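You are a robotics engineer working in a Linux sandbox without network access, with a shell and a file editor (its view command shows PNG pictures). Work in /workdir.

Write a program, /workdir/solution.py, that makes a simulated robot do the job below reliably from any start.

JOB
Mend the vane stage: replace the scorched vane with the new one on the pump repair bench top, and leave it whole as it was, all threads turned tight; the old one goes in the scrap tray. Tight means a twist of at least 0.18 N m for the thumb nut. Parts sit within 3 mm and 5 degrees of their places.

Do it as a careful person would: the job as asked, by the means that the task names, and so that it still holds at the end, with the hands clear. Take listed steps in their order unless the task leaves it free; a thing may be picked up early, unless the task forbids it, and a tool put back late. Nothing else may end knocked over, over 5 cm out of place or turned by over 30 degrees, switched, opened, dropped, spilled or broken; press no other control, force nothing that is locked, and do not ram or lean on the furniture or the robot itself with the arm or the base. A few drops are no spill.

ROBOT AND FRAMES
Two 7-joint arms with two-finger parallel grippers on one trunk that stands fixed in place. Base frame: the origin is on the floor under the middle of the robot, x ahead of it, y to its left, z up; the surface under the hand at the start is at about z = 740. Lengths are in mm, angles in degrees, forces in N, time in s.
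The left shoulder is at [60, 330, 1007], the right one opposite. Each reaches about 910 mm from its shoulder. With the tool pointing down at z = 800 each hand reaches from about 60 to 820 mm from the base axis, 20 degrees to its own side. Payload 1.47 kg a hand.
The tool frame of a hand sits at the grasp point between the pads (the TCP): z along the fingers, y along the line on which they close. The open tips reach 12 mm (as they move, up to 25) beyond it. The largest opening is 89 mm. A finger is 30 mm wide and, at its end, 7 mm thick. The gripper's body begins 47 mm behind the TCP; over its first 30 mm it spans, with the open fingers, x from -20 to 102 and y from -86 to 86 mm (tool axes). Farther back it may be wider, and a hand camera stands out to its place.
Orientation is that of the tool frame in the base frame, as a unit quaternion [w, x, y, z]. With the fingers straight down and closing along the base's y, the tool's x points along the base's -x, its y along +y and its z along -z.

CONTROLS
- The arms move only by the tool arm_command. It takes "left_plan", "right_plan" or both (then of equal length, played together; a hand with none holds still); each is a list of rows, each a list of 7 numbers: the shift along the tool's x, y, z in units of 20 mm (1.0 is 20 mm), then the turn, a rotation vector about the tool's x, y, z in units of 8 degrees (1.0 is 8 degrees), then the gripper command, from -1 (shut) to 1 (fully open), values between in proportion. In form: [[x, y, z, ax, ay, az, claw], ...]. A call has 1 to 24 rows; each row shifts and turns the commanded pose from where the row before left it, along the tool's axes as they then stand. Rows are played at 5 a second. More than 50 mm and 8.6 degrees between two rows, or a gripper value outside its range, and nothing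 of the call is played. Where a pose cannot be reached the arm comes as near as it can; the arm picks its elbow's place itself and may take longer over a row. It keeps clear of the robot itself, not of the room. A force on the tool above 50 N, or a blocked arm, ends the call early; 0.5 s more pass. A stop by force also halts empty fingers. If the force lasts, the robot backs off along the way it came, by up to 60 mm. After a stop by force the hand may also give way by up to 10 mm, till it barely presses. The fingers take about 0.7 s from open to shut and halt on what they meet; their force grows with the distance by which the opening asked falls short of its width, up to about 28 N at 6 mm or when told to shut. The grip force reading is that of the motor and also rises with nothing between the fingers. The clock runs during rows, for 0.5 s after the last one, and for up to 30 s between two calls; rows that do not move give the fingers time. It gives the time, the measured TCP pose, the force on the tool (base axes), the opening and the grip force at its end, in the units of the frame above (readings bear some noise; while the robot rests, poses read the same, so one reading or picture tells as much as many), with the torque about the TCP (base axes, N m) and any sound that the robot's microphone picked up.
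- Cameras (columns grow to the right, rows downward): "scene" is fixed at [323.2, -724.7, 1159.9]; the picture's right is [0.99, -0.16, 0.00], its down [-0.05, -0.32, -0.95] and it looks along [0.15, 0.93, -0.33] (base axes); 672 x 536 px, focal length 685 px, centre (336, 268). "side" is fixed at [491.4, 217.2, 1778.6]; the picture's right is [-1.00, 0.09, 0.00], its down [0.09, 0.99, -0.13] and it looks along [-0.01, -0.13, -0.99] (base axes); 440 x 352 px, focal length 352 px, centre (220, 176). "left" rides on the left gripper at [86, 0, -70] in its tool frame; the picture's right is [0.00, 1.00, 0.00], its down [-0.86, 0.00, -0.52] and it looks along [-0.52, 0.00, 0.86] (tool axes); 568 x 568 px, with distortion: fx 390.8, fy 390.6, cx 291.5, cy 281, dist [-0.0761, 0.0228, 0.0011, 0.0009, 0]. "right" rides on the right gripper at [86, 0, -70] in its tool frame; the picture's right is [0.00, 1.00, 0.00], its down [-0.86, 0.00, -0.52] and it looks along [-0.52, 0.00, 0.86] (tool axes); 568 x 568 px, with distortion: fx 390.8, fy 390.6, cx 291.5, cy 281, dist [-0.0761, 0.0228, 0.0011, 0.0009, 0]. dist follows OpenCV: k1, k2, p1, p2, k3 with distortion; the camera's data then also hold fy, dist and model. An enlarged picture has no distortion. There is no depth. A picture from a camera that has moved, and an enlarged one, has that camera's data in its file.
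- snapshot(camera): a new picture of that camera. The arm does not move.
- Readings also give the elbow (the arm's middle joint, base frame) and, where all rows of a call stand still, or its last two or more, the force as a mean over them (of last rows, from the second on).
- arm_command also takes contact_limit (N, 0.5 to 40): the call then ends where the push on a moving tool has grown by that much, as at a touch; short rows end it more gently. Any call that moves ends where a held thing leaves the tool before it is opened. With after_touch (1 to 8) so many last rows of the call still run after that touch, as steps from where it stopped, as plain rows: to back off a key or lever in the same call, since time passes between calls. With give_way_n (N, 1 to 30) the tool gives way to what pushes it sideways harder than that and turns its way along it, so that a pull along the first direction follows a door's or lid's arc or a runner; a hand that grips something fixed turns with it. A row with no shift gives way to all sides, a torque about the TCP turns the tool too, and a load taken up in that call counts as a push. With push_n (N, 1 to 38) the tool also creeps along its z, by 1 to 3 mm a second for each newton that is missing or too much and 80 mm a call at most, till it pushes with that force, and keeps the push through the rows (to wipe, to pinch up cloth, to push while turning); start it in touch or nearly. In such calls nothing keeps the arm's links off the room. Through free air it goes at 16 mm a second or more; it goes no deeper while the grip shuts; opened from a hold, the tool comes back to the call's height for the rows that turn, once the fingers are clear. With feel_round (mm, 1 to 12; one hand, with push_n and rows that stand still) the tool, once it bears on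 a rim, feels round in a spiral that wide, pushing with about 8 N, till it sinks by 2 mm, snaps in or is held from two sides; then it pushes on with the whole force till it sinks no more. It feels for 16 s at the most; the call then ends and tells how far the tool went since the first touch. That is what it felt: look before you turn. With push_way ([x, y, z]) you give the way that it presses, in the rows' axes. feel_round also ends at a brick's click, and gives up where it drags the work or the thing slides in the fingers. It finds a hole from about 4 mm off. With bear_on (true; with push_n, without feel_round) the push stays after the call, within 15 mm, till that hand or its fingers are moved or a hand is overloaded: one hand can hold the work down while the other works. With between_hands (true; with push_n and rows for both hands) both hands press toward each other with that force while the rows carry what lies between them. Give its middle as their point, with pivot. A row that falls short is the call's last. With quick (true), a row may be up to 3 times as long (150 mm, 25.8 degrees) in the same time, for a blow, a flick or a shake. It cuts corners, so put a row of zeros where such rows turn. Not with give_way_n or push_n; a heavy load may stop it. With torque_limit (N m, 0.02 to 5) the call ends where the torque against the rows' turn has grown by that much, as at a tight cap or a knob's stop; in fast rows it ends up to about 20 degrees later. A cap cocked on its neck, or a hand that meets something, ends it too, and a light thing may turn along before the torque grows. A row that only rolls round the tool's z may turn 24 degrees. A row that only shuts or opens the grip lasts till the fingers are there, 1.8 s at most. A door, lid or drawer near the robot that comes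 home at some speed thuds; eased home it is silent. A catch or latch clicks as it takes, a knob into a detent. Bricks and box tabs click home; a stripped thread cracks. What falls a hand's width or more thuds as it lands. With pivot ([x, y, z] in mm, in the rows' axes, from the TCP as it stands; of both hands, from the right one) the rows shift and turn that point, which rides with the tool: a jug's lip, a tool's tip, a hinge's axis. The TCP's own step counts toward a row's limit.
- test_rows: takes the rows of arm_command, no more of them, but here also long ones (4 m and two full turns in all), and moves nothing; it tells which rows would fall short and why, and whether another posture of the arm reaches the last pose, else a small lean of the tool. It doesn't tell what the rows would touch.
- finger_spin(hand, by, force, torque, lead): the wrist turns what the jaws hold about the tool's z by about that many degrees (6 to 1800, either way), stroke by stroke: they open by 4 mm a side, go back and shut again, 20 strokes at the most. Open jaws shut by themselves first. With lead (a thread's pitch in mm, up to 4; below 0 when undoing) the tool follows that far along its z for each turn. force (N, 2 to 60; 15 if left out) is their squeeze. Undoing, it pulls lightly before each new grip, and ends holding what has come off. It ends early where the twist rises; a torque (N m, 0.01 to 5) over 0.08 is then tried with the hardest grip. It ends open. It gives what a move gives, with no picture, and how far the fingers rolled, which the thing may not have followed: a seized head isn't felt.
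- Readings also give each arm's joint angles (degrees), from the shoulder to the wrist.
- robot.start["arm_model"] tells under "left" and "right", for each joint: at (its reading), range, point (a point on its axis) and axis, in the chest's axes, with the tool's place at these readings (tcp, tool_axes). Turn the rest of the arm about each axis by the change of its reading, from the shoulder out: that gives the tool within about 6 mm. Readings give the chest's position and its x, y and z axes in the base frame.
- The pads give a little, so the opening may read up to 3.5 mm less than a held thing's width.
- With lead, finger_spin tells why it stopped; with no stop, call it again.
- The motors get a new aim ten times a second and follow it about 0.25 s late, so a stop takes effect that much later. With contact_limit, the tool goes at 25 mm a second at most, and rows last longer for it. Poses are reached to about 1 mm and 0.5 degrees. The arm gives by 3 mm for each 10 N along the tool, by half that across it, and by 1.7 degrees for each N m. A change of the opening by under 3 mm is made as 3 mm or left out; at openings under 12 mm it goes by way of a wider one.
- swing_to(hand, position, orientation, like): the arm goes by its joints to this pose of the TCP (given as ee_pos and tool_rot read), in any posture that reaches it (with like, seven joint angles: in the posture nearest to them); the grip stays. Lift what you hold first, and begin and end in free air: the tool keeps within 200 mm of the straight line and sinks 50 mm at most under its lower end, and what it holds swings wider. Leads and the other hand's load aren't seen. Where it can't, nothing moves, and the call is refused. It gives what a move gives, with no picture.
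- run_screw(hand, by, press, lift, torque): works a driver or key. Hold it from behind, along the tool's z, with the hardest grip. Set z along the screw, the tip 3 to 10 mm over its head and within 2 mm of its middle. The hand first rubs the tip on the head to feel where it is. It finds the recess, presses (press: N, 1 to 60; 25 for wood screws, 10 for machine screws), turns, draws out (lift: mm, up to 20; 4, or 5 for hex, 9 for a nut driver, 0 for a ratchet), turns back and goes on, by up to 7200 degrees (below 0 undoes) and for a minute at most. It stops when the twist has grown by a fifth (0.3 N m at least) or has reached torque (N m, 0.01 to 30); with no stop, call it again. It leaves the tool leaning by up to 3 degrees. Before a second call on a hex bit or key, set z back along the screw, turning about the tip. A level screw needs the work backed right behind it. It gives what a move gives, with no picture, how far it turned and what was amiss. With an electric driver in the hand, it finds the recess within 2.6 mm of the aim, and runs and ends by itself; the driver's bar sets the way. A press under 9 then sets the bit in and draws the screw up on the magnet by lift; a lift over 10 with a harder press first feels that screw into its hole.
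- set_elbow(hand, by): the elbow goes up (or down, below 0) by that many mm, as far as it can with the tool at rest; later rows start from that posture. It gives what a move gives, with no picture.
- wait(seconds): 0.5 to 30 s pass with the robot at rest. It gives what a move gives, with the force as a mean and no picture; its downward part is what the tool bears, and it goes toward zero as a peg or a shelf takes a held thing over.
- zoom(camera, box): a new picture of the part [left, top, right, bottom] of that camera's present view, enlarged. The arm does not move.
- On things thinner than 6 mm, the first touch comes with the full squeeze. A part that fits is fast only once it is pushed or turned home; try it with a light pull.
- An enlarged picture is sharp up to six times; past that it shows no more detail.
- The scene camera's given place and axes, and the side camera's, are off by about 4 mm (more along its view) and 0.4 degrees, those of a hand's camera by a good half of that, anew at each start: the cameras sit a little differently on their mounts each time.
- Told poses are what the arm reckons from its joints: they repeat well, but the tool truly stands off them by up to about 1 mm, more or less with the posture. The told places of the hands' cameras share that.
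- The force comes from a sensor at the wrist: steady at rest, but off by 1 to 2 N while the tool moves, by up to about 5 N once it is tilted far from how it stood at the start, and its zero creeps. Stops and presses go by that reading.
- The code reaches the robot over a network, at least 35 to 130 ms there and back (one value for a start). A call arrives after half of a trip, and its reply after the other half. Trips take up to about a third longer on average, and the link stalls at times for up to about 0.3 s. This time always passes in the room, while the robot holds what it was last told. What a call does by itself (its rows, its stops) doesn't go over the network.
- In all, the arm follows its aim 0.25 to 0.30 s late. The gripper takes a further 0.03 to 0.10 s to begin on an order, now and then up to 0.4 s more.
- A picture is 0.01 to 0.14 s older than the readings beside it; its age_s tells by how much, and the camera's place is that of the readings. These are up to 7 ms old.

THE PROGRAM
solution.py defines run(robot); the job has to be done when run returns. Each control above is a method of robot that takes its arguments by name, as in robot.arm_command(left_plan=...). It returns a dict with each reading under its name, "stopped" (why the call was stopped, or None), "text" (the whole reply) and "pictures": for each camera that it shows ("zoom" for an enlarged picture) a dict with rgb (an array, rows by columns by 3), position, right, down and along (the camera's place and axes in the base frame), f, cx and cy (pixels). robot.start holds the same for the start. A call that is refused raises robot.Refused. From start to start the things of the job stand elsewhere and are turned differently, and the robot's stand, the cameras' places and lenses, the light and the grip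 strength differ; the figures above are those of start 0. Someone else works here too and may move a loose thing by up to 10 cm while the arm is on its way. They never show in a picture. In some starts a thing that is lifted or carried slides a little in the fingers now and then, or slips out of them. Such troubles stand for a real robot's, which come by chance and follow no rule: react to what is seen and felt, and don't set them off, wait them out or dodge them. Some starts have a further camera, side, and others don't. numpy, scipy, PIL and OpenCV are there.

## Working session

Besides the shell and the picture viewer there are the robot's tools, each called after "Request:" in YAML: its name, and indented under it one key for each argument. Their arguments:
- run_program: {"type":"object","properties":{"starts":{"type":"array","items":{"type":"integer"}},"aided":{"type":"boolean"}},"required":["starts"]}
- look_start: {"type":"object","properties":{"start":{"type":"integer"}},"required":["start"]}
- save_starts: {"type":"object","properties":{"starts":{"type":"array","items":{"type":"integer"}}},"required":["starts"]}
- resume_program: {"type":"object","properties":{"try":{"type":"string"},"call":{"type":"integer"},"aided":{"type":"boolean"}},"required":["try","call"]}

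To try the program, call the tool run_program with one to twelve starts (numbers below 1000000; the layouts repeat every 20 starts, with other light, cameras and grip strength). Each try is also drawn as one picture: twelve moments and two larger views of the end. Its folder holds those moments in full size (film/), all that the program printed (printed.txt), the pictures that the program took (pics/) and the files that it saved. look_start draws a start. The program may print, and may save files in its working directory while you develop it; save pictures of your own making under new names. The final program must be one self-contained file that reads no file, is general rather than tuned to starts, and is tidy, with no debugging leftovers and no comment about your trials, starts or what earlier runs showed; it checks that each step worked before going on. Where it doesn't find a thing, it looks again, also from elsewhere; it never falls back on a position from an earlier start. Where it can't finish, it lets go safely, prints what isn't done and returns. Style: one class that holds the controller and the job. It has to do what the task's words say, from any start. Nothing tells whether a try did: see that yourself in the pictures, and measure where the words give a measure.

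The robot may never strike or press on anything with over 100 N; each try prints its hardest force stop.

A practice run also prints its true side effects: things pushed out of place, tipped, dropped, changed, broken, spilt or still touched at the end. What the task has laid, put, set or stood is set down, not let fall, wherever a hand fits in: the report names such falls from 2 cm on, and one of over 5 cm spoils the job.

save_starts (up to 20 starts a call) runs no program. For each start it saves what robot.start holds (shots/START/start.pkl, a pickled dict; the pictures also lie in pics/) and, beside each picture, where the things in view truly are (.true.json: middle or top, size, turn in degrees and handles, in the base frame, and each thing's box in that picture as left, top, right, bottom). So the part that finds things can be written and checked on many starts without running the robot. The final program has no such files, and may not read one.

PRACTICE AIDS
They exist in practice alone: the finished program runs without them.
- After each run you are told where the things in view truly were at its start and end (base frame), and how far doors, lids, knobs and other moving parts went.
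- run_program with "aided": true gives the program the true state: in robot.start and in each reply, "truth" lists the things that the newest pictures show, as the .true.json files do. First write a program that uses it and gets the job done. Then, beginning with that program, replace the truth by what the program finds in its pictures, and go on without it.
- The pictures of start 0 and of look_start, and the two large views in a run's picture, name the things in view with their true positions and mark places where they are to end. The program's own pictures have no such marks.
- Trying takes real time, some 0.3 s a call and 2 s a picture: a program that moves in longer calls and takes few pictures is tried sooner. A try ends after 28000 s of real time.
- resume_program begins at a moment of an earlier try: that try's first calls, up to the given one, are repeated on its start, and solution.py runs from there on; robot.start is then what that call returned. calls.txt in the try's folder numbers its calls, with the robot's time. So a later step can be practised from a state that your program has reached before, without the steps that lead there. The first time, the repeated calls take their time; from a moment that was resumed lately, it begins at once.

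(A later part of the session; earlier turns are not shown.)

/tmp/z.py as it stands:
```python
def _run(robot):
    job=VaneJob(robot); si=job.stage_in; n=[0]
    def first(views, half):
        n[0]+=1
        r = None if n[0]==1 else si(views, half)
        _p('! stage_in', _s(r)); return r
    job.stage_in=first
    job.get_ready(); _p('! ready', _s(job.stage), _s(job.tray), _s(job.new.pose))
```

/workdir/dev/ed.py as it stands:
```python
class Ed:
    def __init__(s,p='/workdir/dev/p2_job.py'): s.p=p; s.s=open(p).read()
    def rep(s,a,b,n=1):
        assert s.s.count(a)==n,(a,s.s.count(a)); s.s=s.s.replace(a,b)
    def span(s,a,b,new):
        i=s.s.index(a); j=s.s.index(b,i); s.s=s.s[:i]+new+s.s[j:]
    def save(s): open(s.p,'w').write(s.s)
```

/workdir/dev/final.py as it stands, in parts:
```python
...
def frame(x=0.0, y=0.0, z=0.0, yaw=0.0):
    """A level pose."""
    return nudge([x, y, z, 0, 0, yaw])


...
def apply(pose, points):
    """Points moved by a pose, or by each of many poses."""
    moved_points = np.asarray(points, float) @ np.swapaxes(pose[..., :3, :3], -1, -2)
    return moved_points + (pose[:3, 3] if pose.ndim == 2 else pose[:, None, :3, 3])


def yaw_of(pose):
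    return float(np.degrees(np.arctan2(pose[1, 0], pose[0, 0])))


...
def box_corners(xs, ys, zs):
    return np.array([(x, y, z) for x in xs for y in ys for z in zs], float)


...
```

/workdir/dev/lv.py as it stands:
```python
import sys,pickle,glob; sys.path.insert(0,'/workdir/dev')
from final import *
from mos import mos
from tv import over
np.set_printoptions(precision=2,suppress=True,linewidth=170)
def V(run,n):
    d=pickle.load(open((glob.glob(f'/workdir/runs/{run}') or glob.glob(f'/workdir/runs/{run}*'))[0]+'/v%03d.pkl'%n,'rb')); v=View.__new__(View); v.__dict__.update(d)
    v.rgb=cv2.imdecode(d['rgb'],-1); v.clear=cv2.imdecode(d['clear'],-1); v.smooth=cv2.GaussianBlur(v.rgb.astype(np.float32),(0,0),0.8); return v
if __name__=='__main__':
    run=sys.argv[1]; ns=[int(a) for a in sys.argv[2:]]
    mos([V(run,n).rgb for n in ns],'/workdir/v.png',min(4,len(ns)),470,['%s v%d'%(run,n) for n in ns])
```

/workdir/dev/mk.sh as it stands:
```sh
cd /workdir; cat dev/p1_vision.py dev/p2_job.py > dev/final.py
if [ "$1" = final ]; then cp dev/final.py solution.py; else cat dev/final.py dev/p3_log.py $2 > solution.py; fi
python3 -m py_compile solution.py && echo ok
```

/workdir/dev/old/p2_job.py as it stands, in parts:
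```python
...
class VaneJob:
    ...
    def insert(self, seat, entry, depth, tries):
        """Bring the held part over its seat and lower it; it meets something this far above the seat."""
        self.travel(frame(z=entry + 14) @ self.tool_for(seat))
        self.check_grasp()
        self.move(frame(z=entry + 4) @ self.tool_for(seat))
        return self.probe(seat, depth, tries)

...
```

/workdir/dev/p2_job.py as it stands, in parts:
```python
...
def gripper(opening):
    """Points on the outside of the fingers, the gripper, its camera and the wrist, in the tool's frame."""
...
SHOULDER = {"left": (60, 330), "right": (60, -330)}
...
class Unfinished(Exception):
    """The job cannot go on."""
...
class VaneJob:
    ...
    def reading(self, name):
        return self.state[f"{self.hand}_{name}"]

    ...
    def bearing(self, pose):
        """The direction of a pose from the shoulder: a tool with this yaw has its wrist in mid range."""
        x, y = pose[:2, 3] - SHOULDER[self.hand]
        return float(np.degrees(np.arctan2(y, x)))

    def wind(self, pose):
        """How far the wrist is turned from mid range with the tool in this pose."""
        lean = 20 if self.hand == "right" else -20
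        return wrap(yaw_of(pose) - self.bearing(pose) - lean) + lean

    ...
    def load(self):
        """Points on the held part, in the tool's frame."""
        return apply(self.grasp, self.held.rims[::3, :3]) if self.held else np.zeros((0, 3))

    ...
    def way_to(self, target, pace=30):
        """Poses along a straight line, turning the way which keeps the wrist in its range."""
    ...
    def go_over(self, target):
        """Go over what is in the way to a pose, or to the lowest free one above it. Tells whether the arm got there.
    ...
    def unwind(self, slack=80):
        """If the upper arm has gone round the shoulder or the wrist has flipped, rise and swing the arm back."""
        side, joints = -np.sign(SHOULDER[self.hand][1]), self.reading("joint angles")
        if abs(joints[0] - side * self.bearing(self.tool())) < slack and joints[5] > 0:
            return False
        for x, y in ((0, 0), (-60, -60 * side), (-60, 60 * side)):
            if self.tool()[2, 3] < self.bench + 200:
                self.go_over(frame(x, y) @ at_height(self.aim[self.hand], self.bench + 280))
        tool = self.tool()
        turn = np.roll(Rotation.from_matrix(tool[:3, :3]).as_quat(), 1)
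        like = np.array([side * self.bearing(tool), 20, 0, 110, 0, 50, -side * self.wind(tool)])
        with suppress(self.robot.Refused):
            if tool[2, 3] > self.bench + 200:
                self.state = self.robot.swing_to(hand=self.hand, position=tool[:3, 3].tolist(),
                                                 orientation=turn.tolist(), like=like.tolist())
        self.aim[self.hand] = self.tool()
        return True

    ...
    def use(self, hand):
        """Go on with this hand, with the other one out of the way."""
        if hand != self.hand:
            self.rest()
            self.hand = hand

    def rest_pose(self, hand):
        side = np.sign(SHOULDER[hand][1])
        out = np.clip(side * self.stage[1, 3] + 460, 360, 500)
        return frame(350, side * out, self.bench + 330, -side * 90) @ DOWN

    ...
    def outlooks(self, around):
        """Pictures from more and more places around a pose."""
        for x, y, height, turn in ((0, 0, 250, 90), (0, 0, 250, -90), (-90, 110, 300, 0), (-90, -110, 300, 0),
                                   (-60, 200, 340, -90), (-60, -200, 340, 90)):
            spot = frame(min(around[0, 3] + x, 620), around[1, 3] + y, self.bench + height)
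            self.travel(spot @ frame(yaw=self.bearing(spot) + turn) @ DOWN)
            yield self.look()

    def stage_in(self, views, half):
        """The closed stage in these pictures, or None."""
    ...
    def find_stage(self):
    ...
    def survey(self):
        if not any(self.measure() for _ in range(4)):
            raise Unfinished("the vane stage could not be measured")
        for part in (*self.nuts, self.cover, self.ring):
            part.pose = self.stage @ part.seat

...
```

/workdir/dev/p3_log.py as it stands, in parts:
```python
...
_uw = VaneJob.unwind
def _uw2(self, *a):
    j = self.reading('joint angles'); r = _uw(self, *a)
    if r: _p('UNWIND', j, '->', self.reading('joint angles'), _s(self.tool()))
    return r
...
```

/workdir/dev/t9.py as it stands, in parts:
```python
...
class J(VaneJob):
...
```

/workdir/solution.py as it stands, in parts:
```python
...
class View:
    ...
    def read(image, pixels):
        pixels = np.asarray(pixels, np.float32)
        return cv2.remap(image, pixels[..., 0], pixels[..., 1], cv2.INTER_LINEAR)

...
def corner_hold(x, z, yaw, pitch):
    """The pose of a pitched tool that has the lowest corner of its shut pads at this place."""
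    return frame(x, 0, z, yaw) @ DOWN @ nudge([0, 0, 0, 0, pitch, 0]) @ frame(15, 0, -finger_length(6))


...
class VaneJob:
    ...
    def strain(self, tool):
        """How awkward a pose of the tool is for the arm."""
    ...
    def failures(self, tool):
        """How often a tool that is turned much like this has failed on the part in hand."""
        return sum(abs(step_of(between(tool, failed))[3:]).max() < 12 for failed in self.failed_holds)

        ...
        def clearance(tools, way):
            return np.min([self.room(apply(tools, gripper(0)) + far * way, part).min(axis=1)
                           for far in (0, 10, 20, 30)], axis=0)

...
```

```bash
cd /workdir; cut -c1-230 runs/052_start78/log.txt; echo; cut -c1-230 runs/052_start84/log.txt | head -8; head -12 runs/052_start78/calls.txt | cut -c1-200
```

```text
   0.0 ! stage_in None
   0.0 #   F [-18.8, -29.5, 4.7] w 88.8 [518.8, -9.8, 988.6] J [79.9, 21.4, -54.4, 96.3, 21.5, 68.8, -109.8]
   2.5 UNWIND [79.9, 21.4, -54.4, 96.3, 21.5, 68.8, -109.8] -> [79.9, 21.4, -54.4, 96.3, 21.5, 68.8, -109.8] <518.8 -9.8 988.6 y130.4 t1.6,3.9>
   2.5 # stopped in row 2 (right hand): the force on the to  F [-1.2, 1.0, -0.9] w 88.8 [519.6, -1.4, 993.7] J [78.8, 22.3, -53.2, 94.1, 21.8, 70.2, -109.1]
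   3.7 TRAVEL SHORT <520.0 0.0 990.0 y125.7> at <519.6 -1.4 993.7 y130.4 t1.4,3.9> J [78.8, 22.3, -53.2, 94.1, 21.8, 70.2, -109.1]
   4.7 ! stage_in <446.3 -48.8 741.0 y89.9>
  12.6  TRAVEL SHORT <446.3 -48.8 931.0 y-134.4> at <476.2 -25.5 939.5 y-128.9 t-1.5,-2.7> J [54.6, 16.3, -17.1, 101.8, 8.8, 62.4, -94.8]
  14.4  ! stage_in <446.4 -50.5 737.3 y89.8>
  19.2  feel_to <446.4 -50.5 839.7 y-134.6> = 24.90  at <446.3 -50.7 864.6 y-134.5> F [-0.1, 0.3, 0.8] w 0.0
  33.1  fit (v2,v3,v4,v5,v6,v7) <445.1 -50.1 740.2 y89.8> d [0.38 1.24 0.   0.   0.   0.03] q0.82 mount [ 1.09  0.84 -2.77  0.    0.    0.  ]
  33.1  fit (v2,v3,v4,v5,v6,v7) <445.1 -50.1 740.2 y90.1> d [-0.03 -0.01  0.    0.    0.    0.27] q0.92 mount [-0.93 -0.29 -0.06 -0.09  0.32 -0.13]
  33.1 measure = True 
  33.1 tray_in v-1 <495.1 199.9 740.2 y0.0> = <472.4 166.7 740.2 y80.9> 
  44.7  ! stage_in <446.6 -48.9 741.5 y89.9>
  49.7  feel_to <446.6 -48.9 843.9 y126.0> = 20.52  at <447.0 -49.5 864.4 y126.3> F [-0.1, -0.7, 0.8] w 0.0
  63.4  fit (v8,v9,v10,v11,v12,v13) <446.9 -48.6 740.0 y89.9> d [ 0.31 -0.29  0.    0.    0.    0.02] q0.78 mount [ 0.61 -0.85  1.3   0.    0.    0.  ]
  63.4  fit (v8,v9,v10,v11,v12,v13) <446.9 -48.6 740.0 y89.9> d [-0.01 -0.02  0.    0.    0.    0.  ] q0.94 mount [ 0.99 -0.43  0.01 -0.12 -0.33 -0.11]
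  63.4 measure = True 
  71.6 UNWIND [125.6, 9.6, -124.8, 118.7, 8.6, 66.7, -96.8] -> [8.2, -5.2, -4.1, 118.7, -0.1, 66.2, -89.7] <506.7 -298.5 991.2 y93.8 t0.2,0.3>
  73.4 part_in v14 new vane <506.9 -298.6 744.0 y0.0> 150 = <521.5 -296.0 744.1 y90.0> q0.71 s0.70
  76.6 part_in v15 new vane <521.5 -296.0 744.1 y90.0> 18 = <506.7 -299.4 744.0 y89.9> q1.00 s1.00
  79.7 part_in v16 new vane <506.7 -299.4 744.0 y89.9> 18 = <506.9 -299.4 743.9 y90.0> q1.00 s1.00
  79.7 ! ready <446.9 -48.6 740.0 y89.9> <472.4 166.7 740.2 y80.9> <506.9 -299.4 743.9 y90.0>

   0.0 ! stage_in None
   9.1 UNWIND [-108.7, -101.2, 40.8, 107.7, 86.2, 140.0, 175.1] -> [16.3, -5.0, 6.4, 115.6, 0.4, 69.6, -129.1] <474.6 -155.2 1008.5 y151.6>
  11.1 TRAVEL SHORT <520.0 0.0 990.0 y125.7> at <521.3 -3.8 987.0 y125.9 t0.1,0.4> J [25.0, 17.9, 12.0, 91.2, -3.5, 71.0, -88.4]
  12.2 ! stage_in <542.2 -100.5 738.3 y89.9>
  23.2  ! stage_in <546.5 -101.2 741.3 y89.9>
  28.8  feel_to <546.5 -101.2 843.7 y-131.5> = 20.67  at <546.4 -101.7 864.4 y-131.5> F [0.2, -0.1, 0.6] w 0.0
  44.1  fit (v2,v3,v4,v5,v6,v7) <546.1 -100.0 740.0 y89.9> d [1.15 0.4  0.   0.   0.   0.02] q0.79 mount [ 1.   -0.06  0.57  0.    0.    0.  ]
  44.1  fit (v2,v3,v4,v5,v6,v7) <546.2 -100.0 740.0 y90.2> d [ 0.05 -0.05  0.    0.    0.    0.3 ] q0.87 mount [-0.48  0.48 -0.03  0.18  0.17 -0.22]
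1 2.5 s arm_command
2 3.7 s arm_command
3 4.7 s wait
4 4.8 s snapshot
5 6.3 s arm_command
6 10.5 s arm_command
7 12.6 s arm_command
8 13.4 s arm_command
9 14.4 s wait
10 14.4 s zoom
11 16.5 s arm_command
12 18.2 s arm_command
```

View /workdir/runs/052_start78/film.png

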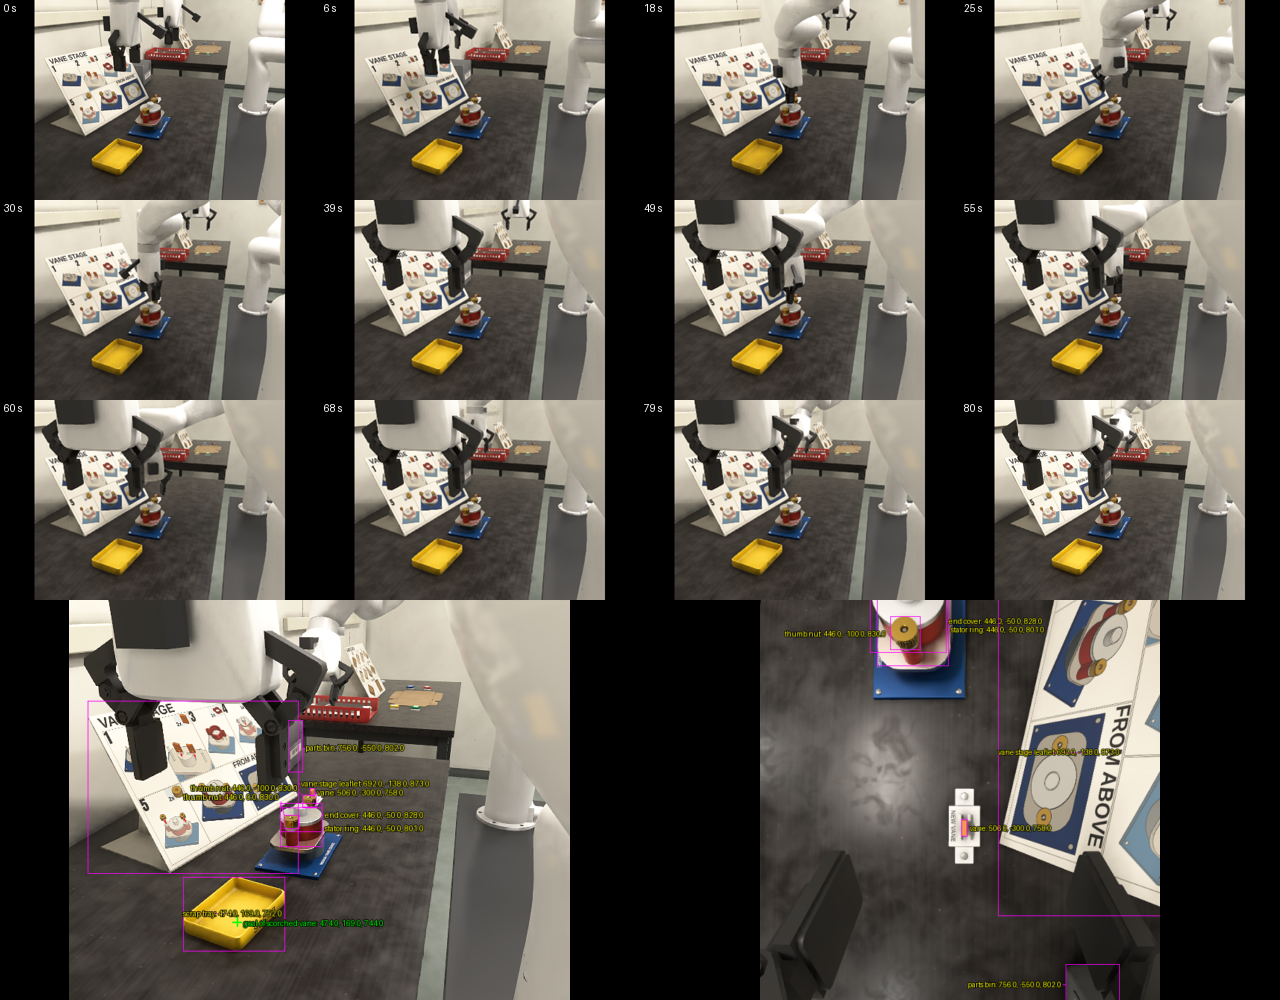

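```bash
cd /workdir; python3 - <<'E'
import sys; sys.path.insert(0,'dev')
from ed import Ed
e=Ed()
e.rep('''        self.find_stage()
        self.use("left")
        self.survey()
''','''        self.find_stage()
        self.use("left")
        self.survey()
''')
e.rep('''        stage = self.stage_in(self.first_views.values(), 260)
        for view in self.outlooks(self.stage) if stage is None else ():
            stage = self.stage_in([view], 300)
            if stage is not None:
                break
        if stage is None:
            raise Unfinished("the vane stage was not found")
        self.stages = dict.fromkeys(SHOULDER, stage)
''','''        stage = self.stage_in(self.first_views.values(), 260)
        if stage is None:
            self.use("left")
            found = (self.stage_in([view], 300) for view in self.outlooks(self.stage))
            stage = next((pose for pose in found if pose is not None), None)
        if stage is None:
            raise Unfinished("the vane stage was not found")
        self.stages = dict.fromkeys(SHOULDER, stage)
''')
e.save()
E
sh dev/mk.sh dev /tmp/z.py; cat runs/052_start78/pics/000_left.json; cat > dev/t12.py <<'E'
from t9 import *
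import json,re
from scipy.spatial import cKDTree
def tool(f):
    d=json.load(open(f)); P=np.eye(4); P[:3]=np.column_stack([d[k] for k in('right','down','along','position')])
    M=np.eye(4); M[:3]=np.column_stack([(0,1,0),(-.857,0,-.515),(-.515,0,.857),(86,0,-70)])
    return P@np.linalg.inv(M)
seen={}
for f in glob.glob('/workdir/runs/*/pics/000_left.json')+glob.glob('/workdir/shots/*/pics/*left.json'):
    if 'true' in f: continue
    n=int(re.findall(r'(?:start|shots/)(\d+)',f)[0])
    try: seen[n]=(tool(f),tool(f.replace('left','right')))
    except Exception as x: pass
cam=box_corners((40,70,100,125),(-30,0,30),(-47,-80,-110,-140))
G=np.vstack([gripper(89),cam,box_corners((-40,0,40),(-40,0,40),(-180,-220))])
out=[]
for n,(L,R) in sorted(seen.items()):
    j=J.__new__(J); j.hand='right'; j.stages={'right':frame(500,0,740,90)}; j.aim={'right':frame(z=60)@R}
    way=j.way_to(j.rest_pose('right'),10); T=cKDTree(apply(L,G))
    d=[T.query(apply(w,G))[0].min() for w in [R]+way]
    out.append((min(d),n,d[0],L[:3,3].round(),round(yaw_of(L)),R[:3,3].round(),round(yaw_of(R))))
print(len(out))
for o in sorted(out,key=lambda o:o[0])[:8]: print(o)
print(np.array([np.r_[o[3],o[5]] for o in out]).min(0),np.array([np.r_[o[3],o[5]] for o in out]).max(0))
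print([o for o in out if o[1]==78])
E
cd dev; python3 t12.py
```

```text
ok
{"position": [360.0, 121.9, 1099.8], "right": [0.0013, 1.0, -0.0001], "down": [0.8556, -0.001, 0.5176], "along": [0.5176, -0.0006, -0.8556], "f": 390.8, "cx": 291.5, "cy": 281.0, "fy": 390.6, "dist": [-0.0761, 0.0228, 0.0011, 0.0009, 0], "model": "radial", "age_s": 0.024}86
(np.float64(78.61725598930784), 42, np.float64(78.61725598930784), array([ 350.,  177., 1098.]), -180, array([ 384.,  -75., 1089.]), -180)
(np.float64(94.69865186931969), 0, np.float64(94.69865186931969), array([ 341.,  192., 1109.]), 180, array([ 386.,  -73., 1084.]), -180)
(np.float64(105.98018953363331), 51, np.float64(105.98018953363331), array([ 378.,  102., 1111.]), 180, array([ 351., -177., 1103.]), 180)
(np.float64(106.96004455345117), 60, np.float64(110.8016394827657), array([ 335.,  204., 1128.]), -180, array([ 384.,  -74., 1089.]), -180)
(np.float64(113.92262237215628), 46, np.float64(113.92262237215628), array([ 378.,  104., 1087.]), 180, array([ 348., -181., 1116.]), 180)
(np.float64(119.9920585871427), 25, np.float64(119.9920585871427), array([ 375.,  114., 1110.]), 180, array([ 348., -179., 1108.]), 180)
(np.float64(120.19303612672154), 63, np.float64(120.19303612672154), array([ 350.,  175., 1105.]), -180, array([ 373., -118., 1095.]), -180)
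(np.float64(120.6172414875066), 53, np.float64(120.6172414875066), array([ 436.,  157., 1061.]), -180, array([ 372., -128., 1102.]), -180)
[ 333.   73. 1019.  342. -335. 1021.] [ 517.  324. 1128.  518.  -62. 1127.]
[(np.float64(164.19992784369535), 78, np.float64(164.19992784369535), array([ 446.,  122., 1030.]), 180, array([ 411., -215., 1048.]), 180)]
```

```bash
cd /workdir; ls shots | tr '\n' ' '; python3 - <<'E'
import pickle,glob,numpy as np
for f in sorted(glob.glob('/workdir/shots/*/start.pkl'),key=lambda f:int(f.split('/')[-2])):
    d=pickle.load(open(f,'rb')); o=[]
    for h,sy in(('left',330),('right',-330)):
        p=d[h+'_ee_pos']; b=np.degrees(np.arctan2(p[1]-sy,p[0]-60)); lean=20 if h=='right' else -20
        w=(180-b-lean+180)%360-180+lean
        o.append('%s wind %4.0f J %s'%(h[0],w,np.round(d[h+'_joint angles']).astype(int)))
    print(f.split('/')[-2],*o)
print([j['range'] for j in d['arm_model']['right']['joints']] if 'joints' in d['arm_model']['right'] else d['arm_model']['right'])
E
grep -h UNWIND runs/051*/log.txt | cut -c1-170 | head -30
```

```text
0 1 10 11 12 13 14 15 16 17 18 19 2 3 4 5 6 7 8 9 0 l wind -154 J [  63  -36  -24  122  -14   91 -138] r wind  142 J [  41  -12   -2  111    0   82 -141]
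1 l wind -168 J [  83  -48  -43  119  -31   99 -134] r wind  144 J [  46  -16   -8  113   -2   83 -142]
2 l wind -151 J [  64  -31  -25  117  -12   91 -138] r wind  151 J [  37   -7   -8  111   -1   76 -150]
3 l wind -161 J [  83  -36  -50  127  -28   79 -136] r wind  152 J [  45   -8  -15  111   -2   77 -150]
4 l wind -143 J [  38  -15   -1  117    0   78 -143] r wind  164 J [  77  -37  -43  120  -25   89 -139]
5 l wind -146 J [  40  -20   -5  119   -2   81 -144] r wind  163 J [  79  -35  -43  116  -23   91 -140]
6 l wind -155 J [  40  -13  -14  117   -3   76 -152] r wind  165 J [  76  -39  -43  122  -25   89 -139]
7 l wind -150 J [  62  -29  -24  122  -11   85 -138] r wind  150 J [  65  -27  -25  114  -11   91 -138]
8 l wind -156 J [  39  -15  -14  122   -4   73 -153] r wind  149 J [  64  -26  -24  114  -10   90 -138]
9 l wind -147 J [  41  -20   -6  116   -2   84 -144] r wind  168 J [  90  -42  -52  112  -32   96 -137]
10 l wind -160 J [  86  -34  -48  115  -25   89 -137] r wind  153 J [  60  -12  -30  115   -6   76 -148]
11 l wind -156 J [  40  -15  -14  117   -4   78 -153] r wind  163 J [  77  -37  -44  122  -24   87 -139]
12 l wind -166 J [  84  -45  -44  117  -30   97 -134] r wind  153 J [  83  -17  -49  113  -13   79 -143]
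13 l wind -154 J [  82  -18  -49  114  -14   79 -142] r wind  161 J [  80  -33  -45  118  -22   86 -139]
14 l wind -164 J [  71  -18  -48  115  -13   77 -153] r wind  147 J [  59  -23  -21  117   -8   84 -139]
15 l wind -169 J [  32  -22  -18  127   -7   74 -163] r wind  147 J [  58  -22  -20  114   -7   87 -140]
16 l wind -146 J [  53  -21  -16  120   -6   81 -141] r wind  157 J [  82  -25  -50  121  -19   76 -140]
17 l wind -164 J [  83  -42  -46  121  -29   91 -135] r wind  141 J [  38  -11    2  106    0   84 -141]
18 l wind -154 J [  74  -15  -43  116  -11   76 -145] r wind  163 J [  78  -36  -44  120  -24   88 -139]
19 l wind -159 J [  63  -23  -35  122  -13   78 -147] r wind  146 J [  58  -20  -20  110   -7   89 -140]
{'at': [58.45, -20.36, -19.54, 109.86, -6.66, 89.39, -139.81], 'range': [[-175.0, 175.0], [-116.0, 118.0], [-175.0, 175.0], [-3.0, 181.0], [-175.0, 175.0], [-95.0, 178.0], [-175.0, 175.0]], 'point': [[60.0, -330.0, 0.0], [60.0, -330.0, 0.0], [6.7, -416.9, 274.7], [45.9, -386.5, 291.9], [314.2, -172.2, 365.4], [314.2, -172.2, 365.4], [372.3, -123.2, 268.4]], 'axis': [[0.0, 0.0, 1.0], [-0.8522, 0.5232, 0.0], [-0.182, -0.2964, 0.9375], [-0.6391, 0.7603, 0.1163], [0.7647, 0.6443, -0.0102], [-0.6443, 0.7647, 0.0004], [0.0001, 0.0007, -1.0]], 'slides': [False, False, False, False, False, False, False], 'tcp': [372.4, -123.1, 118.6], 'tool_axes': [[-1.0, 0.0014, -0.0001], [0.0014, 1.0, 0.0007], [0.0001, 0.0007, -1.0]]}
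 483.5   UNWIND [117.0, 31.5, -155.5, 126.6, 12.5, 82.8, -133.1] -> [-28.6, -27.9, -1.4, 126.7, -0.8, 81.5, -119.6] <348.0 499.9 1066.7 y-89.8 t-0.4,-0.1>
 448.2   UNWIND [57.1, -60.8, -45.6, 124.9, -39.8, 103.1, -69.8] -> [-22.4, -31.1, -1.1, 128.9, -0.9, 82.4, -113.1] <350.9 460.3 1068.0 y-89.8 t-0.4,0.2>
    if r: _p('UNWIND', j, '->', self.reading('joint angles'), _s(self.tool()))
 617.5   UNWIND [-64.5, 99.3, 102.2, 126.5, -74.5, 76.3, -28.7] -> [33.5, -5.7, -21.4, 119.8, 34.1, 62.8, -92.9] <497.2 -129.8 1021.8 y89.6 t-0.2,30.9>
 438.7   UNWIND [173.5, -42.2, -117.6, 94.8, -39.8, 68.3, -24.6] -> [40.1, 20.2, 1.3, 82.3, -0.7, 77.4, -48.9] <496.3 -48.8 1018.6 y-90.3>
 552.8   UNWIND [105.5, -34.0, -79.0, 117.5, -35.2, 73.6, 70.2] -> [15.8, -3.0, -2.8, 119.9, -0.5, 63.2, 43.5] <502.0 229.3 969.7 y30.3 t-0.1,0.3>
 172.0   UNWIND [60.6, -66.4, -47.9, 121.4, -45.8, 108.5, -71.3] -> [-28.4, -27.5, -1.6, 126.2, -0.6, 81.5, -119.8] <350.7 500.2 1069.2 y-90.2>
  39.7  UNWIND [-140.7, 48.3, 134.8, 124.2, -32.2, 93.3, -86.9] -> [-29.7, -27.9, -0.5, 126.4, -0.2, 81.2, -120.5] <350.4 -500.0 1069.9 y90.4>
 433.6   UNWIND [74.6, -72.4, -42.5, 126.3, -44.4, 112.7, -51.3] -> [-14.2, -35.3, -0.8, 131.6, -0.7, 83.7, -104.3] <347.7 409.9 1068.8 y-89.5>
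 476.4   UNWIND [137.1, 41.7, -155.2, 132.0, 16.4, 87.0, -114.7] -> [-5.2, -36.6, -0.7, 132.7, -0.4, 83.8, -95.5] <350.8 361.7 1067.4 y-89.8>
 348.8  UNWIND [141.0, 44.3, -69.6, 134.2, -19.8, 40.7, 175.4] -> [92.6, 14.1, -18.5, 102.6, -49.9, 81.7, 174.8] <361.5 100.4 1029.7 y-96.6 t42.1,-20.4>
 362.2  UNWIND [153.1, -34.4, -102.2, 130.3, -45.0, 51.3, -13.1] -> [46.9, -6.5, 1.0, 115.2, 0.2, 71.3, -45.8] <357.5 0.1 1020.9 y93.6>
 445.4   UNWIND [71.9, -74.9, -43.6, 123.7, -48.0, 115.9, -57.4] -> [-22.3, -32.4, -1.2, 129.7, -0.8, 82.5, -112.7] <346.7 457.9 1069.1 y-89.5>
 393.5   UNWIND [64.8, -64.2, -42.6, 127.4, -39.1, 105.2, -58.8] -> [-14.0, -35.4, -1.1, 131.4, -0.7, 84.0, -104.4] <346.7 409.6 1070.3 y-89.6>
 505.2   UNWIND [59.7, -66.2, -47.6, 121.9, -45.4, 107.9, -71.6] -> [-28.4, -27.9, -1.6, 126.6, -0.7, 81.5, -119.8] <348.7 -499.8 1068.4 y90.0>
 621.5   UNWIND [-60.0, 67.7, 89.3, 126.8, -53.6, 47.6, -34.7] -> [48.0, -3.7, -29.1, 118.6, 34.6, 58.3, -88.1] <496.0 -78.5 1018.9 y89.9 t-0.1,30.9>
 363.6   UNWIND [93.9, 30.1, -73.5, 130.7, -3.0, 51.9, 112.0] -> [-0.2, -4.2, 25.2, 115.5, -28.5, 83.7, 122.0] <468.4 264.0 1020.7 y90.4 t0.7,31.3>
 378.8   UNWIND [65.6, -63.8, -42.7, 127.0, -39.2, 105.1, -58.6] -> [-13.3, -34.9, -0.9, 131.1, -0.9, 83.9, -103.8] <350.1 -406.6 1070.9 y89.8 t-0.1,-0.4>
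 484.0   UNWIND [-69.4, 36.0, 65.4, 140.2, 42.0, 41.9, -134.5] -> [29.5, -11.8, -35.2, 133.2, 54.4, 76.0, -120.5] <445.2 -183.7 1020.3 y92.1 t-2.0,49.3>
 451.8   UNWIND [65.7, -69.5, -44.7, 124.3, -45.1, 110.5, -62.4] -> [-22.4, -32.1, -1.4, 129.4, -0.6, 82.5, -113.2] <347.5 459.5 1069.6 y-89.6>
 726.3   UNWIND [8.6, 93.2, 100.3, 108.6, -72.8, 156.0, -175.0] -> [16.5, -11.6, 57.3, 124.6, -23.4, 107.5, 127.6] <228.4 -125.0 1020.1 y-45.2 t15.1,-45.2>
```

Request:
save_starts:
  starts: [84,89,69,85]

```text
shots/84: start.pkl, pics/000_scene.true.json, pics/000_right.true.json, pics/000_left.true.json, pics/000_side.true.json
shots/89: start.pkl, pics/000_scene.true.json, pics/000_right.true.json, pics/000_left.true.json, pics/000_side.true.json
shots/69: start.pkl, pics/000_scene.true.json, pics/000_right.true.json, pics/000_left.true.json, pics/000_side.true.json
shots/85: start.pkl, pics/000_scene.true.json, pics/000_right.true.json, pics/000_left.true.json, pics/000_side.true.json
```

```bash
cd /workdir; python3 - <<'E'
import pickle,glob,numpy as np
for n in (84,89,69,85):
    d=pickle.load(open(f'shots/{n}/start.pkl','rb')); o=[]
    for h,sy in(('left',330),('right',-330)):
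        p=d[h+'_ee_pos']; b=np.degrees(np.arctan2(p[1]-sy,p[0]-60)); lean=20 if h=='right' else -20
        w=(180-b-lean+180)%360-180+lean
        o.append('%s %s wind %4.0f J %s'%(h[0],p,w,np.round(d[h+'_joint angles']).astype(int)))
    print(n,*o)
E
head -8 runs/052_start84/calls.txt; head -3 runs/051_start89/log.txt | cut -c1-200; head -3 runs/052_start69/log.txt | cut -c1-200; grep -h "^ *[0-9]\{1,2\}\.[0-9] *UNWIND" runs/04*/log.txt runs/05*/log.txt | cut -c1-170
```

```text
84 l [442.1, 137.7, 1036.6] wind -153 J [  74  -14  -43  116  -10   75 -145] r [424.8, -323.6, 1028.4] wind  179 J [-65 -40  50 127  30  82 153]
89 l [438.7, 147.5, 1022.0] wind -154 J [  84  -19  -51  119  -15   73 -141] r [448.1, -336.2, 1042.0] wind  181 J [  64  -32  -51  121  -25   81 -158]
69 l [377.6, 104.4, 1100.9] wind -145 J [  51  -17  -13  112   -4   85 -141] r [432.7, -266.9, 1093.2] wind  170 J [  90  -45  -53  113  -34   97 -137]
85 l [377.7, 103.4, 1095.4] wind -145 J [  51  -17  -13  113   -4   84 -141] r [427.9, -274.8, 1031.7] wind  171 J [  86  -48  -55  124  -37   88 -137]
1 2.3 s arm_command
2 9.1 s swing_to
3 11.1 s arm_command
4 12.2 s wait
5 12.4 s snapshot
6 14.2 s arm_command
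7 18.4 s arm_command
8 21.3 s arm_command
  22.6  feel_to <545.6 -103.1 846.4 y-131.7> = 17.94  at <545.9 -103.9 864.3 y-131.5> F [-0.2, -0.1, 0.4] w 0.0
  37.5  fit (v2,v3,v4,v5,v6,v7) <545.5 -100.2 739.9 y89.9> d [ 2.91  0.08  0.    0.    0.   -0.03] q0.78 mount [ 2.05 -0.34  4.35  0.    0.    0.  ]
  37.5  fit (v2,v3,v4,v5,v6,v7) <545.5 -100.2 739.9 y89.9> d [0.02 0.01 0.   0.   0.   0.02] q0.87 mount [ 0.11  0.1  -0.12  0.05 -0.04 -0.03]
   0.0 ! stage_in None
   1.7 UNWIND [90.4, -44.7, -52.8, 113.0, -34.3, 96.6, -137.2] -> [46.4, -22.7, -29.0, 115.3, -11.1, 84.9, -159.9] <432.9 -266.9 1092.9 y-179.8 t0.0,-0.3>
   5.5 ! stage_in <543.9 -97.6 740.7 y89.9>
  87.1   UNWIND [155.1, -31.5, -105.6, 113.0, -34.4, 62.4, -49.0] -> [42.2, 5.5, -1.9, 101.5, 0.4, 73.0, -73.4] <445.5 -1.8 1021.0 y113.5>
  61.4 UNWIND [93.9, -21.4, -74.8, 116.9, -22.1, 70.5, -72.1] -> [10.6, -4.2, -0.3, 117.7, -0.2, 66.6, -89.3] <504.4 -249.5 990.6 y99.8>
  64.8 UNWIND [132.7, 8.1, -131.1, 118.7, 6.5, 66.7, -95.3] -> [5.3, -5.0, -1.3, 118.6, -0.3, 66.7, -89.7] <505.8 -299.0 990.5 y93.9>
  65.4 UNWIND [93.7, -32.9, -75.3, 116.4, -32.9, 75.8, -64.1] -> [7.7, -4.8, -3.4, 118.5, -0.5, 66.5, -89.8] <506.8 -298.0 990.0 y94.3>
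  39.7  UNWIND [-140.7, 48.3, 134.8, 124.2, -32.2, 93.3, -86.9] -> [-29.7, -27.9, -0.5, 126.4, -0.2, 81.2, -120.5] <350.4 -500.0 1069.9 y90.4>
   1.7 UNWIND [90.4, -44.7, -52.8, 113.0, -34.3, 96.6, -137.2] -> [46.4, -22.7, -29.0, 115.3, -11.1, 84.9, -159.9] <432.9 -266.9 1092.9 y-179.8 t0.0,-0.3>
  54.8  UNWIND [175.4, -48.4, -104.1, 90.8, -47.5, 78.8, -61.6] -> [46.6, 20.3, 1.8, 86.4, -0.8, 73.3, -89.6] <446.5 98.5 993.0 y138.1>
   2.5 UNWIND [79.9, 21.4, -54.4, 96.3, 21.5, 68.8, -109.8] -> [79.9, 21.4, -54.4, 96.3, 21.5, 68.8, -109.8] <518.8 -9.8 988.6 y130.4 t1.6,3.9>
  71.6 UNWIND [125.6, 9.6, -124.8, 118.7, 8.6, 66.7, -96.8] -> [8.2, -5.2, -4.1, 118.7, -0.1, 66.2, -89.7] <506.7 -298.5 991.2 y93.8 t0.2,0.3>
   9.1 UNWIND [-108.7, -101.2, 40.8, 107.7, 86.2, 140.0, 175.1] -> [16.3, -5.0, 6.4, 115.6, 0.4, 69.6, -129.1] <474.6 -155.2 1008.5 y151.6>
```

```bash
cd /workdir; python3 - <<'E'
import sys; sys.path.insert(0,'dev')
from ed import Ed
e=Ed()
e.rep('''        """If the upper arm has gone round the shoulder or the wrist has flipped, rise and swing the arm back."""
        side, joints = -np.sign(SHOULDER[self.hand][1]), self.reading("joint angles")
        if abs(joints[0] - side * self.bearing(self.tool())) < slack and joints[5] > 0:
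            return False
''','''        """If the shoulder or the wrist has gone round, or the wrist has flipped, rise and swing the arm back."""
        side, joints = -np.sign(SHOULDER[self.hand][1]), self.reading("joint angles")
        shoulder, wrist = joints[0] - side * self.bearing(self.tool()), joints[6] + side * self.wind(self.tool())
        if abs(shoulder) < slack and abs(wrist) < 180 and joints[5] > 0:
            return False
''')
e.rep('''        self.go_over(frame(z=60) @ self.aim[self.hand])
        if not self.go_over(pose) and''','''        self.go_over(frame(z=60) @ self.aim[self.hand])
        self.unwind(slack=180)
        if not self.go_over(pose) and''')
e.save()
E
sh dev/mk.sh dev /tmp/z.py
```

```text
ok
```

Request:
run_program:
  starts: [84,78,77]
  aided: true

```text
start 84: the program ran to its end; ended at 1 s after 1 calls; force stops 0; side effects: none; picture: runs/054_start84/film.png
truly, at the start (base frame, mm): vane middle [606.0, -350.0, 758.0], turned -90.0 degrees; stator ring middle [546.0, -100.0, 801.0], turned -90.0 degrees; end cover middle [546.0, -100.0, 828.0], turned -90.0 degrees; thumb nut middle [546.0, -50.0, 830.0], turned -90.0 degrees; thumb nut middle [546.0, -150.0, 830.0], turned -90.0 degrees; scrap top [573.0, 181.0, 744.0], turned -108.0 degrees; scrap tray middle [573.0, 181.0, 752.0], turned -108.0 degrees
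truly, at the end (base frame, mm): vane middle [606.0, -350.0, 758.0], turned -90.0 degrees; stator ring middle [546.0, -100.0, 801.0], turned -90.0 degrees; end cover middle [546.0, -100.0, 828.0], turned -90.0 degrees; thumb nut middle [546.0, -50.0, 830.0], turned -90.0 degrees; thumb nut middle [546.0, -150.0, 830.0], turned -90.0 degrees; scrap top [573.0, 181.0, 744.0], turned -108.0 degrees; scrap tray middle [573.0, 181.0, 752.0], turned -108.0 degrees
   0.0 ! stage_in None
TypeError: _uw2() got an unexpected keyword argument 'slack'
end t 1.0 real 0 short 0 unwind 0 lost 0 seek 0

start 78: the program ran to its end; ended at 2 s after 1 calls; force stops 0; side effects: none; picture: runs/054_start78/film.png
truly, at the start (base frame, mm): vane middle [506.0, -300.0, 758.0], turned -90.0 degrees; stator ring middle [446.0, -50.0, 801.0], turned -90.0 degrees; end cover middle [446.0, -50.0, 828.0], turned -90.0 degrees; thumb nut middle [446.0, 0.0, 830.0], turned -90.0 degrees; thumb nut middle [446.0, -100.0, 830.0], turned -90.0 degrees; scrap top [474.0, 169.0, 744.0], turned -99.0 degrees; scrap tray middle [474.0, 169.0, 752.0], turned -99.0 degrees; vane stage leaflet middle [692.0, -138.0, 873.0], turned -103.0 degrees
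truly, at the end (base frame, mm): vane middle [506.0, -300.0, 758.0], turned -90.0 degrees; stator ring middle [446.0, -50.0, 801.0], turned -90.0 degrees; end cover middle [446.0, -50.0, 828.0], turned -90.0 degrees; thumb nut middle [446.0, 0.0, 830.0], turned -90.0 degrees; thumb nut middle [446.0, -100.0, 830.0], turned -90.0 degrees; scrap top [474.0, 169.0, 744.0], turned -99.0 degrees; scrap tray middle [474.0, 169.0, 752.0], turned -99.0 degrees; vane stage leaflet middle [692.0, -138.0, 873.0], turned -103.0 degrees
   0.0 ! stage_in None
TypeError: _uw2() got an unexpected keyword argument 'slack'
end t 1.9 real 1 short 0 unwind 0 lost 0 seek 0

start 77: the program ran to its end; ended at 1 s after 1 calls; force stops 0; side effects: none; picture: runs/054_start77/film.png
truly, at the start (base frame, mm): vane middle [506.0, -150.0, 758.0], turned -90.0 degrees; stator ring middle [446.0, 100.0, 801.0], turned -90.0 degrees; end cover middle [446.0, 100.0, 828.0], turned -90.0 degrees; thumb nut middle [446.0, 150.0, 830.0], turned -90.0 degrees; thumb nut middle [446.0, 50.0, 830.0], turned -90.0 degrees; scrap top [609.0, 316.0, 744.0], turned -88.0 degrees; vane stage leaflet middle [718.0, -6.0, 873.0], turned -95.0 degrees; scrap tray middle [609.0, 316.0, 752.0], turned -88.0 degrees
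truly, at the end (base frame, mm): vane middle [506.0, -150.0, 758.0], turned -90.0 degrees; stator ring middle [446.0, 100.0, 801.0], turned -90.0 degrees; end cover middle [446.0, 100.0, 828.0], turned -90.0 degrees; thumb nut middle [446.0, 150.0, 830.0], turned -90.0 degrees; thumb nut middle [446.0, 50.0, 830.0], turned -90.0 degrees; scrap top [609.0, 316.0, 744.0], turned -88.0 degrees; vane stage leaflet middle [718.0, -6.0, 873.0], turned -95.0 degrees; scrap tray middle [609.0, 316.0, 752.0], turned -88.0 degrees
   0.0 ! stage_in None
TypeError: _uw2() got an unexpected keyword argument 'slack'
end t 1.2 real 0 short 0 unwind 0 lost 0 seek 0
```

```bash
cd /workdir; sed -i 's/def _uw2(self, \*a):/def _uw2(self, *a, **k):/; s/r = _uw(self, \*a)/r = _uw(self, *a, **k)/' dev/p3_log.py; sh dev/mk.sh dev /tmp/z.py
```

```text
ok
```

Request:
run_program:
  starts: [84,78,77]
  aided: true

```text
start 84: the program ran to its end; ended at 85 s after 61 calls; force stops 0; side effects: none; picture: runs/055_start84/film.png
truly, at the start (base frame, mm): vane middle [606.0, -350.0, 758.0], turned -90.0 degrees; stator ring middle [546.0, -100.0, 801.0], turned -90.0 degrees; end cover middle [546.0, -100.0, 828.0], turned -90.0 degrees; thumb nut middle [546.0, -50.0, 830.0], turned -90.0 degrees; thumb nut middle [546.0, -150.0, 830.0], turned -90.0 degrees; scrap top [573.0, 181.0, 744.0], turned -108.0 degrees; scrap tray middle [573.0, 181.0, 752.0], turned -108.0 degrees
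truly, at the end (base frame, mm): vane middle [606.0, -350.0, 758.0], turned -90.0 degrees; stator ring middle [546.0, -100.0, 801.0], turned -90.0 degrees; end cover middle [546.0, -100.0, 828.0], turned -90.0 degrees; thumb nut middle [546.0, -50.0, 830.0], turned -90.0 degrees; thumb nut middle [546.0, -150.0, 830.0], turned -90.0 degrees; scrap top [573.0, 181.0, 744.0], turned -108.0 degrees; vane stage leaflet middle [795.0, -146.0, 873.0], turned -79.0 degrees; parts bin middle [856.0, -600.0, 802.0], turned -88.0 degrees; scrap tray middle [573.0, 181.0, 752.0], turned -108.0 degrees
   0.0 ! stage_in None
  19.2 ! stage_in <545.5 -98.2 741.3 y90.0>
  23.4  ! stage_in <545.5 -99.5 740.4 y89.9>
  54.9  ! stage_in <542.5 -100.6 737.8 y89.9>
  84.4 ! ready <545.5 -98.4 740.3 y90.1> <571.7 180.6 739.9 y72.0> <606.0 -349.2 744.2 y90.1>
end t 84.4 real 44 short 0 unwind 1 lost 0 seek 0

start 78: the program ran to its end; ended at 83 s after 65 calls; force stops 0; side effects: none; picture: runs/055_start78/film.png
truly, at the start (base frame, mm): vane middle [506.0, -300.0, 758.0], turned -90.0 degrees; stator ring middle [446.0, -50.0, 801.0], turned -90.0 degrees; end cover middle [446.0, -50.0, 828.0], turned -90.0 degrees; thumb nut middle [446.0, 0.0, 830.0], turned -90.0 degrees; thumb nut middle [446.0, -100.0, 830.0], turned -90.0 degrees; scrap top [474.0, 169.0, 744.0], turned -99.0 degrees; scrap tray middle [474.0, 169.0, 752.0], turned -99.0 degrees; vane stage leaflet middle [692.0, -138.0, 873.0], turned -103.0 degrees
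truly, at the end (base frame, mm): vane middle [506.0, -300.0, 758.0], turned -90.0 degrees; stator ring middle [446.0, -50.0, 801.0], turned -90.0 degrees; end cover middle [446.0, -50.0, 828.0], turned -90.0 degrees; thumb nut middle [446.0, 0.0, 830.0], turned -90.0 degrees; thumb nut middle [446.0, -100.0, 830.0], turned -90.0 degrees; scrap top [474.0, 169.0, 744.0], turned -99.0 degrees; vane stage leaflet middle [692.0, -138.0, 873.0], turned -103.0 degrees; parts bin middle [756.0, -550.0, 802.0], turned -88.0 degrees; scrap tray middle [474.0, 169.0, 752.0], turned -99.0 degrees
   0.0 ! stage_in None
  13.6 ! stage_in <444.4 -48.7 738.3 y89.8>
  17.5  ! stage_in <444.0 -50.1 737.3 y89.8>
  47.0  ! stage_in <446.7 -48.8 741.5 y89.9>
  83.0 ! ready <446.9 -48.5 739.9 y89.8> <472.5 166.7 740.0 y80.9> <506.7 -299.3 743.8 y89.7>
end t 83.0 real 44 short 0 unwind 1 lost 0 seek 0

start 77: the program ran to its end; ended at 77 s after 60 calls; force stops 0; side effects: none; picture: runs/055_start77/film.png
truly, at the start (base frame, mm): vane middle [506.0, -150.0, 758.0], turned -90.0 degrees; stator ring middle [446.0, 100.0, 801.0], turned -90.0 degrees; end cover middle [446.0, 100.0, 828.0], turned -90.0 degrees; thumb nut middle [446.0, 150.0, 830.0], turned -90.0 degrees; thumb nut middle [446.0, 50.0, 830.0], turned -90.0 degrees; scrap top [609.0, 316.0, 744.0], turned -88.0 degrees; vane stage leaflet middle [718.0, -6.0, 873.0], turned -95.0 degrees; scrap tray middle [609.0, 316.0, 752.0], turned -88.0 degrees
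truly, at the end (base frame, mm): vane middle [506.0, -150.0, 758.0], turned -90.0 degrees; stator ring middle [446.0, 100.0, 801.0], turned -90.0 degrees; end cover middle [446.0, 100.0, 828.0], turned -90.0 degrees; thumb nut middle [446.0, 150.0, 830.0], turned -90.0 degrees; thumb nut middle [446.0, 50.0, 830.0], turned -90.0 degrees; scrap top [609.0, 316.0, 744.0], turned -88.0 degrees; vane stage leaflet middle [718.0, -6.0, 873.0], turned -95.0 degrees; parts bin middle [756.0, -400.0, 802.0], turned -88.0 degrees; ring binder middle [736.0, 640.0, 899.0], turned -90.0 degrees
   0.0 ! stage_in None
  12.3 ! stage_in <446.5 96.3 740.2 y89.8>
  16.4  ! stage_in <446.5 96.7 740.2 y89.8>
  47.7  ! stage_in <444.3 102.8 741.2 y90.2>
  76.4 ! ready <445.3 100.8 740.0 y90.0> <608.7 317.5 739.9 y-88.2> <504.6 -149.8 743.9 y90.0>
end t 76.4 real 42 short 0 unwind 0 lost 0 seek 0
```

```bash
cd /workdir; grep -E "UNWIND|SHORT|#" runs/055*/log.txt | cut -c1-220
```

```text
runs/055_start78/log.txt:  75.0 UNWIND [94.4, -36.0, -74.8, 116.7, -35.5, 76.8, -61.9] -> [7.9, -5.0, -3.7, 118.7, 0.0, 66.3, -90.1] <506.8 -297.3 990.5 y94.3>
runs/055_start84/log.txt:   8.1 UNWIND [-65.8, -38.0, 46.5, 117.1, 26.6, 91.0, 154.5] -> [44.1, -27.7, -32.9, 118.3, -14.8, 85.3, -164.4] <424.5 -324.2 1088.7 y179.9>
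```

```bash
cd /workdir; python3 - <<'E'
import sys; sys.path.insert(0,'dev')
from ed import Ed
e=Ed()
e.span('''        tools = np.array([top @ corner_hold(0, 0, yaw, pitch) @ frame(x, y) for yaw''','''        best = np.argsort(costs)[:120]''','''        tools = np.array([top @ corner_hold(0, 0, yaw, pitch) @ frame(x, y) for yaw in range(0, 360, 15)
                          for pitch, x in ((0, -15), (5, 0), (25, 0), (45, 0), (60, 0)) for y in (0, -4, 4)])
        costs = np.array([self.strain(tool) + 15 * self.failures(tool) for tool in tools])
        costs += 10 * (2 - clearance(tools, np.array([0, 0, 1]))).clip(0)
''')
e.save()
E
sh dev/mk.sh final; awk 'length>120' solution.py | wc -l; grep -n "print(\|open(\|pickle\|truth" solution.py; python3 - <<'E'
import ast,re
src=open('/workdir/solution.py').read(); t=ast.parse(src)
names=[n.name for n in ast.walk(t) if isinstance(n,(ast.FunctionDef,ast.ClassDef))]
names+=[x.id for n in t.body if isinstance(n,ast.Assign) for tg in n.targets for x in ast.walk(tg) if isinstance(x,ast.Name)]
print([n for n in names if len(re.findall(r'\b'+n+r'\b',src))<2])
E
```

```text
ok
0
1756:                print(f"Stopped: {reason}. Not done: {', '.join(name for name, _, _ in steps[index:])}.")
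1759:        print("The vane stage is mended.")
[]
```

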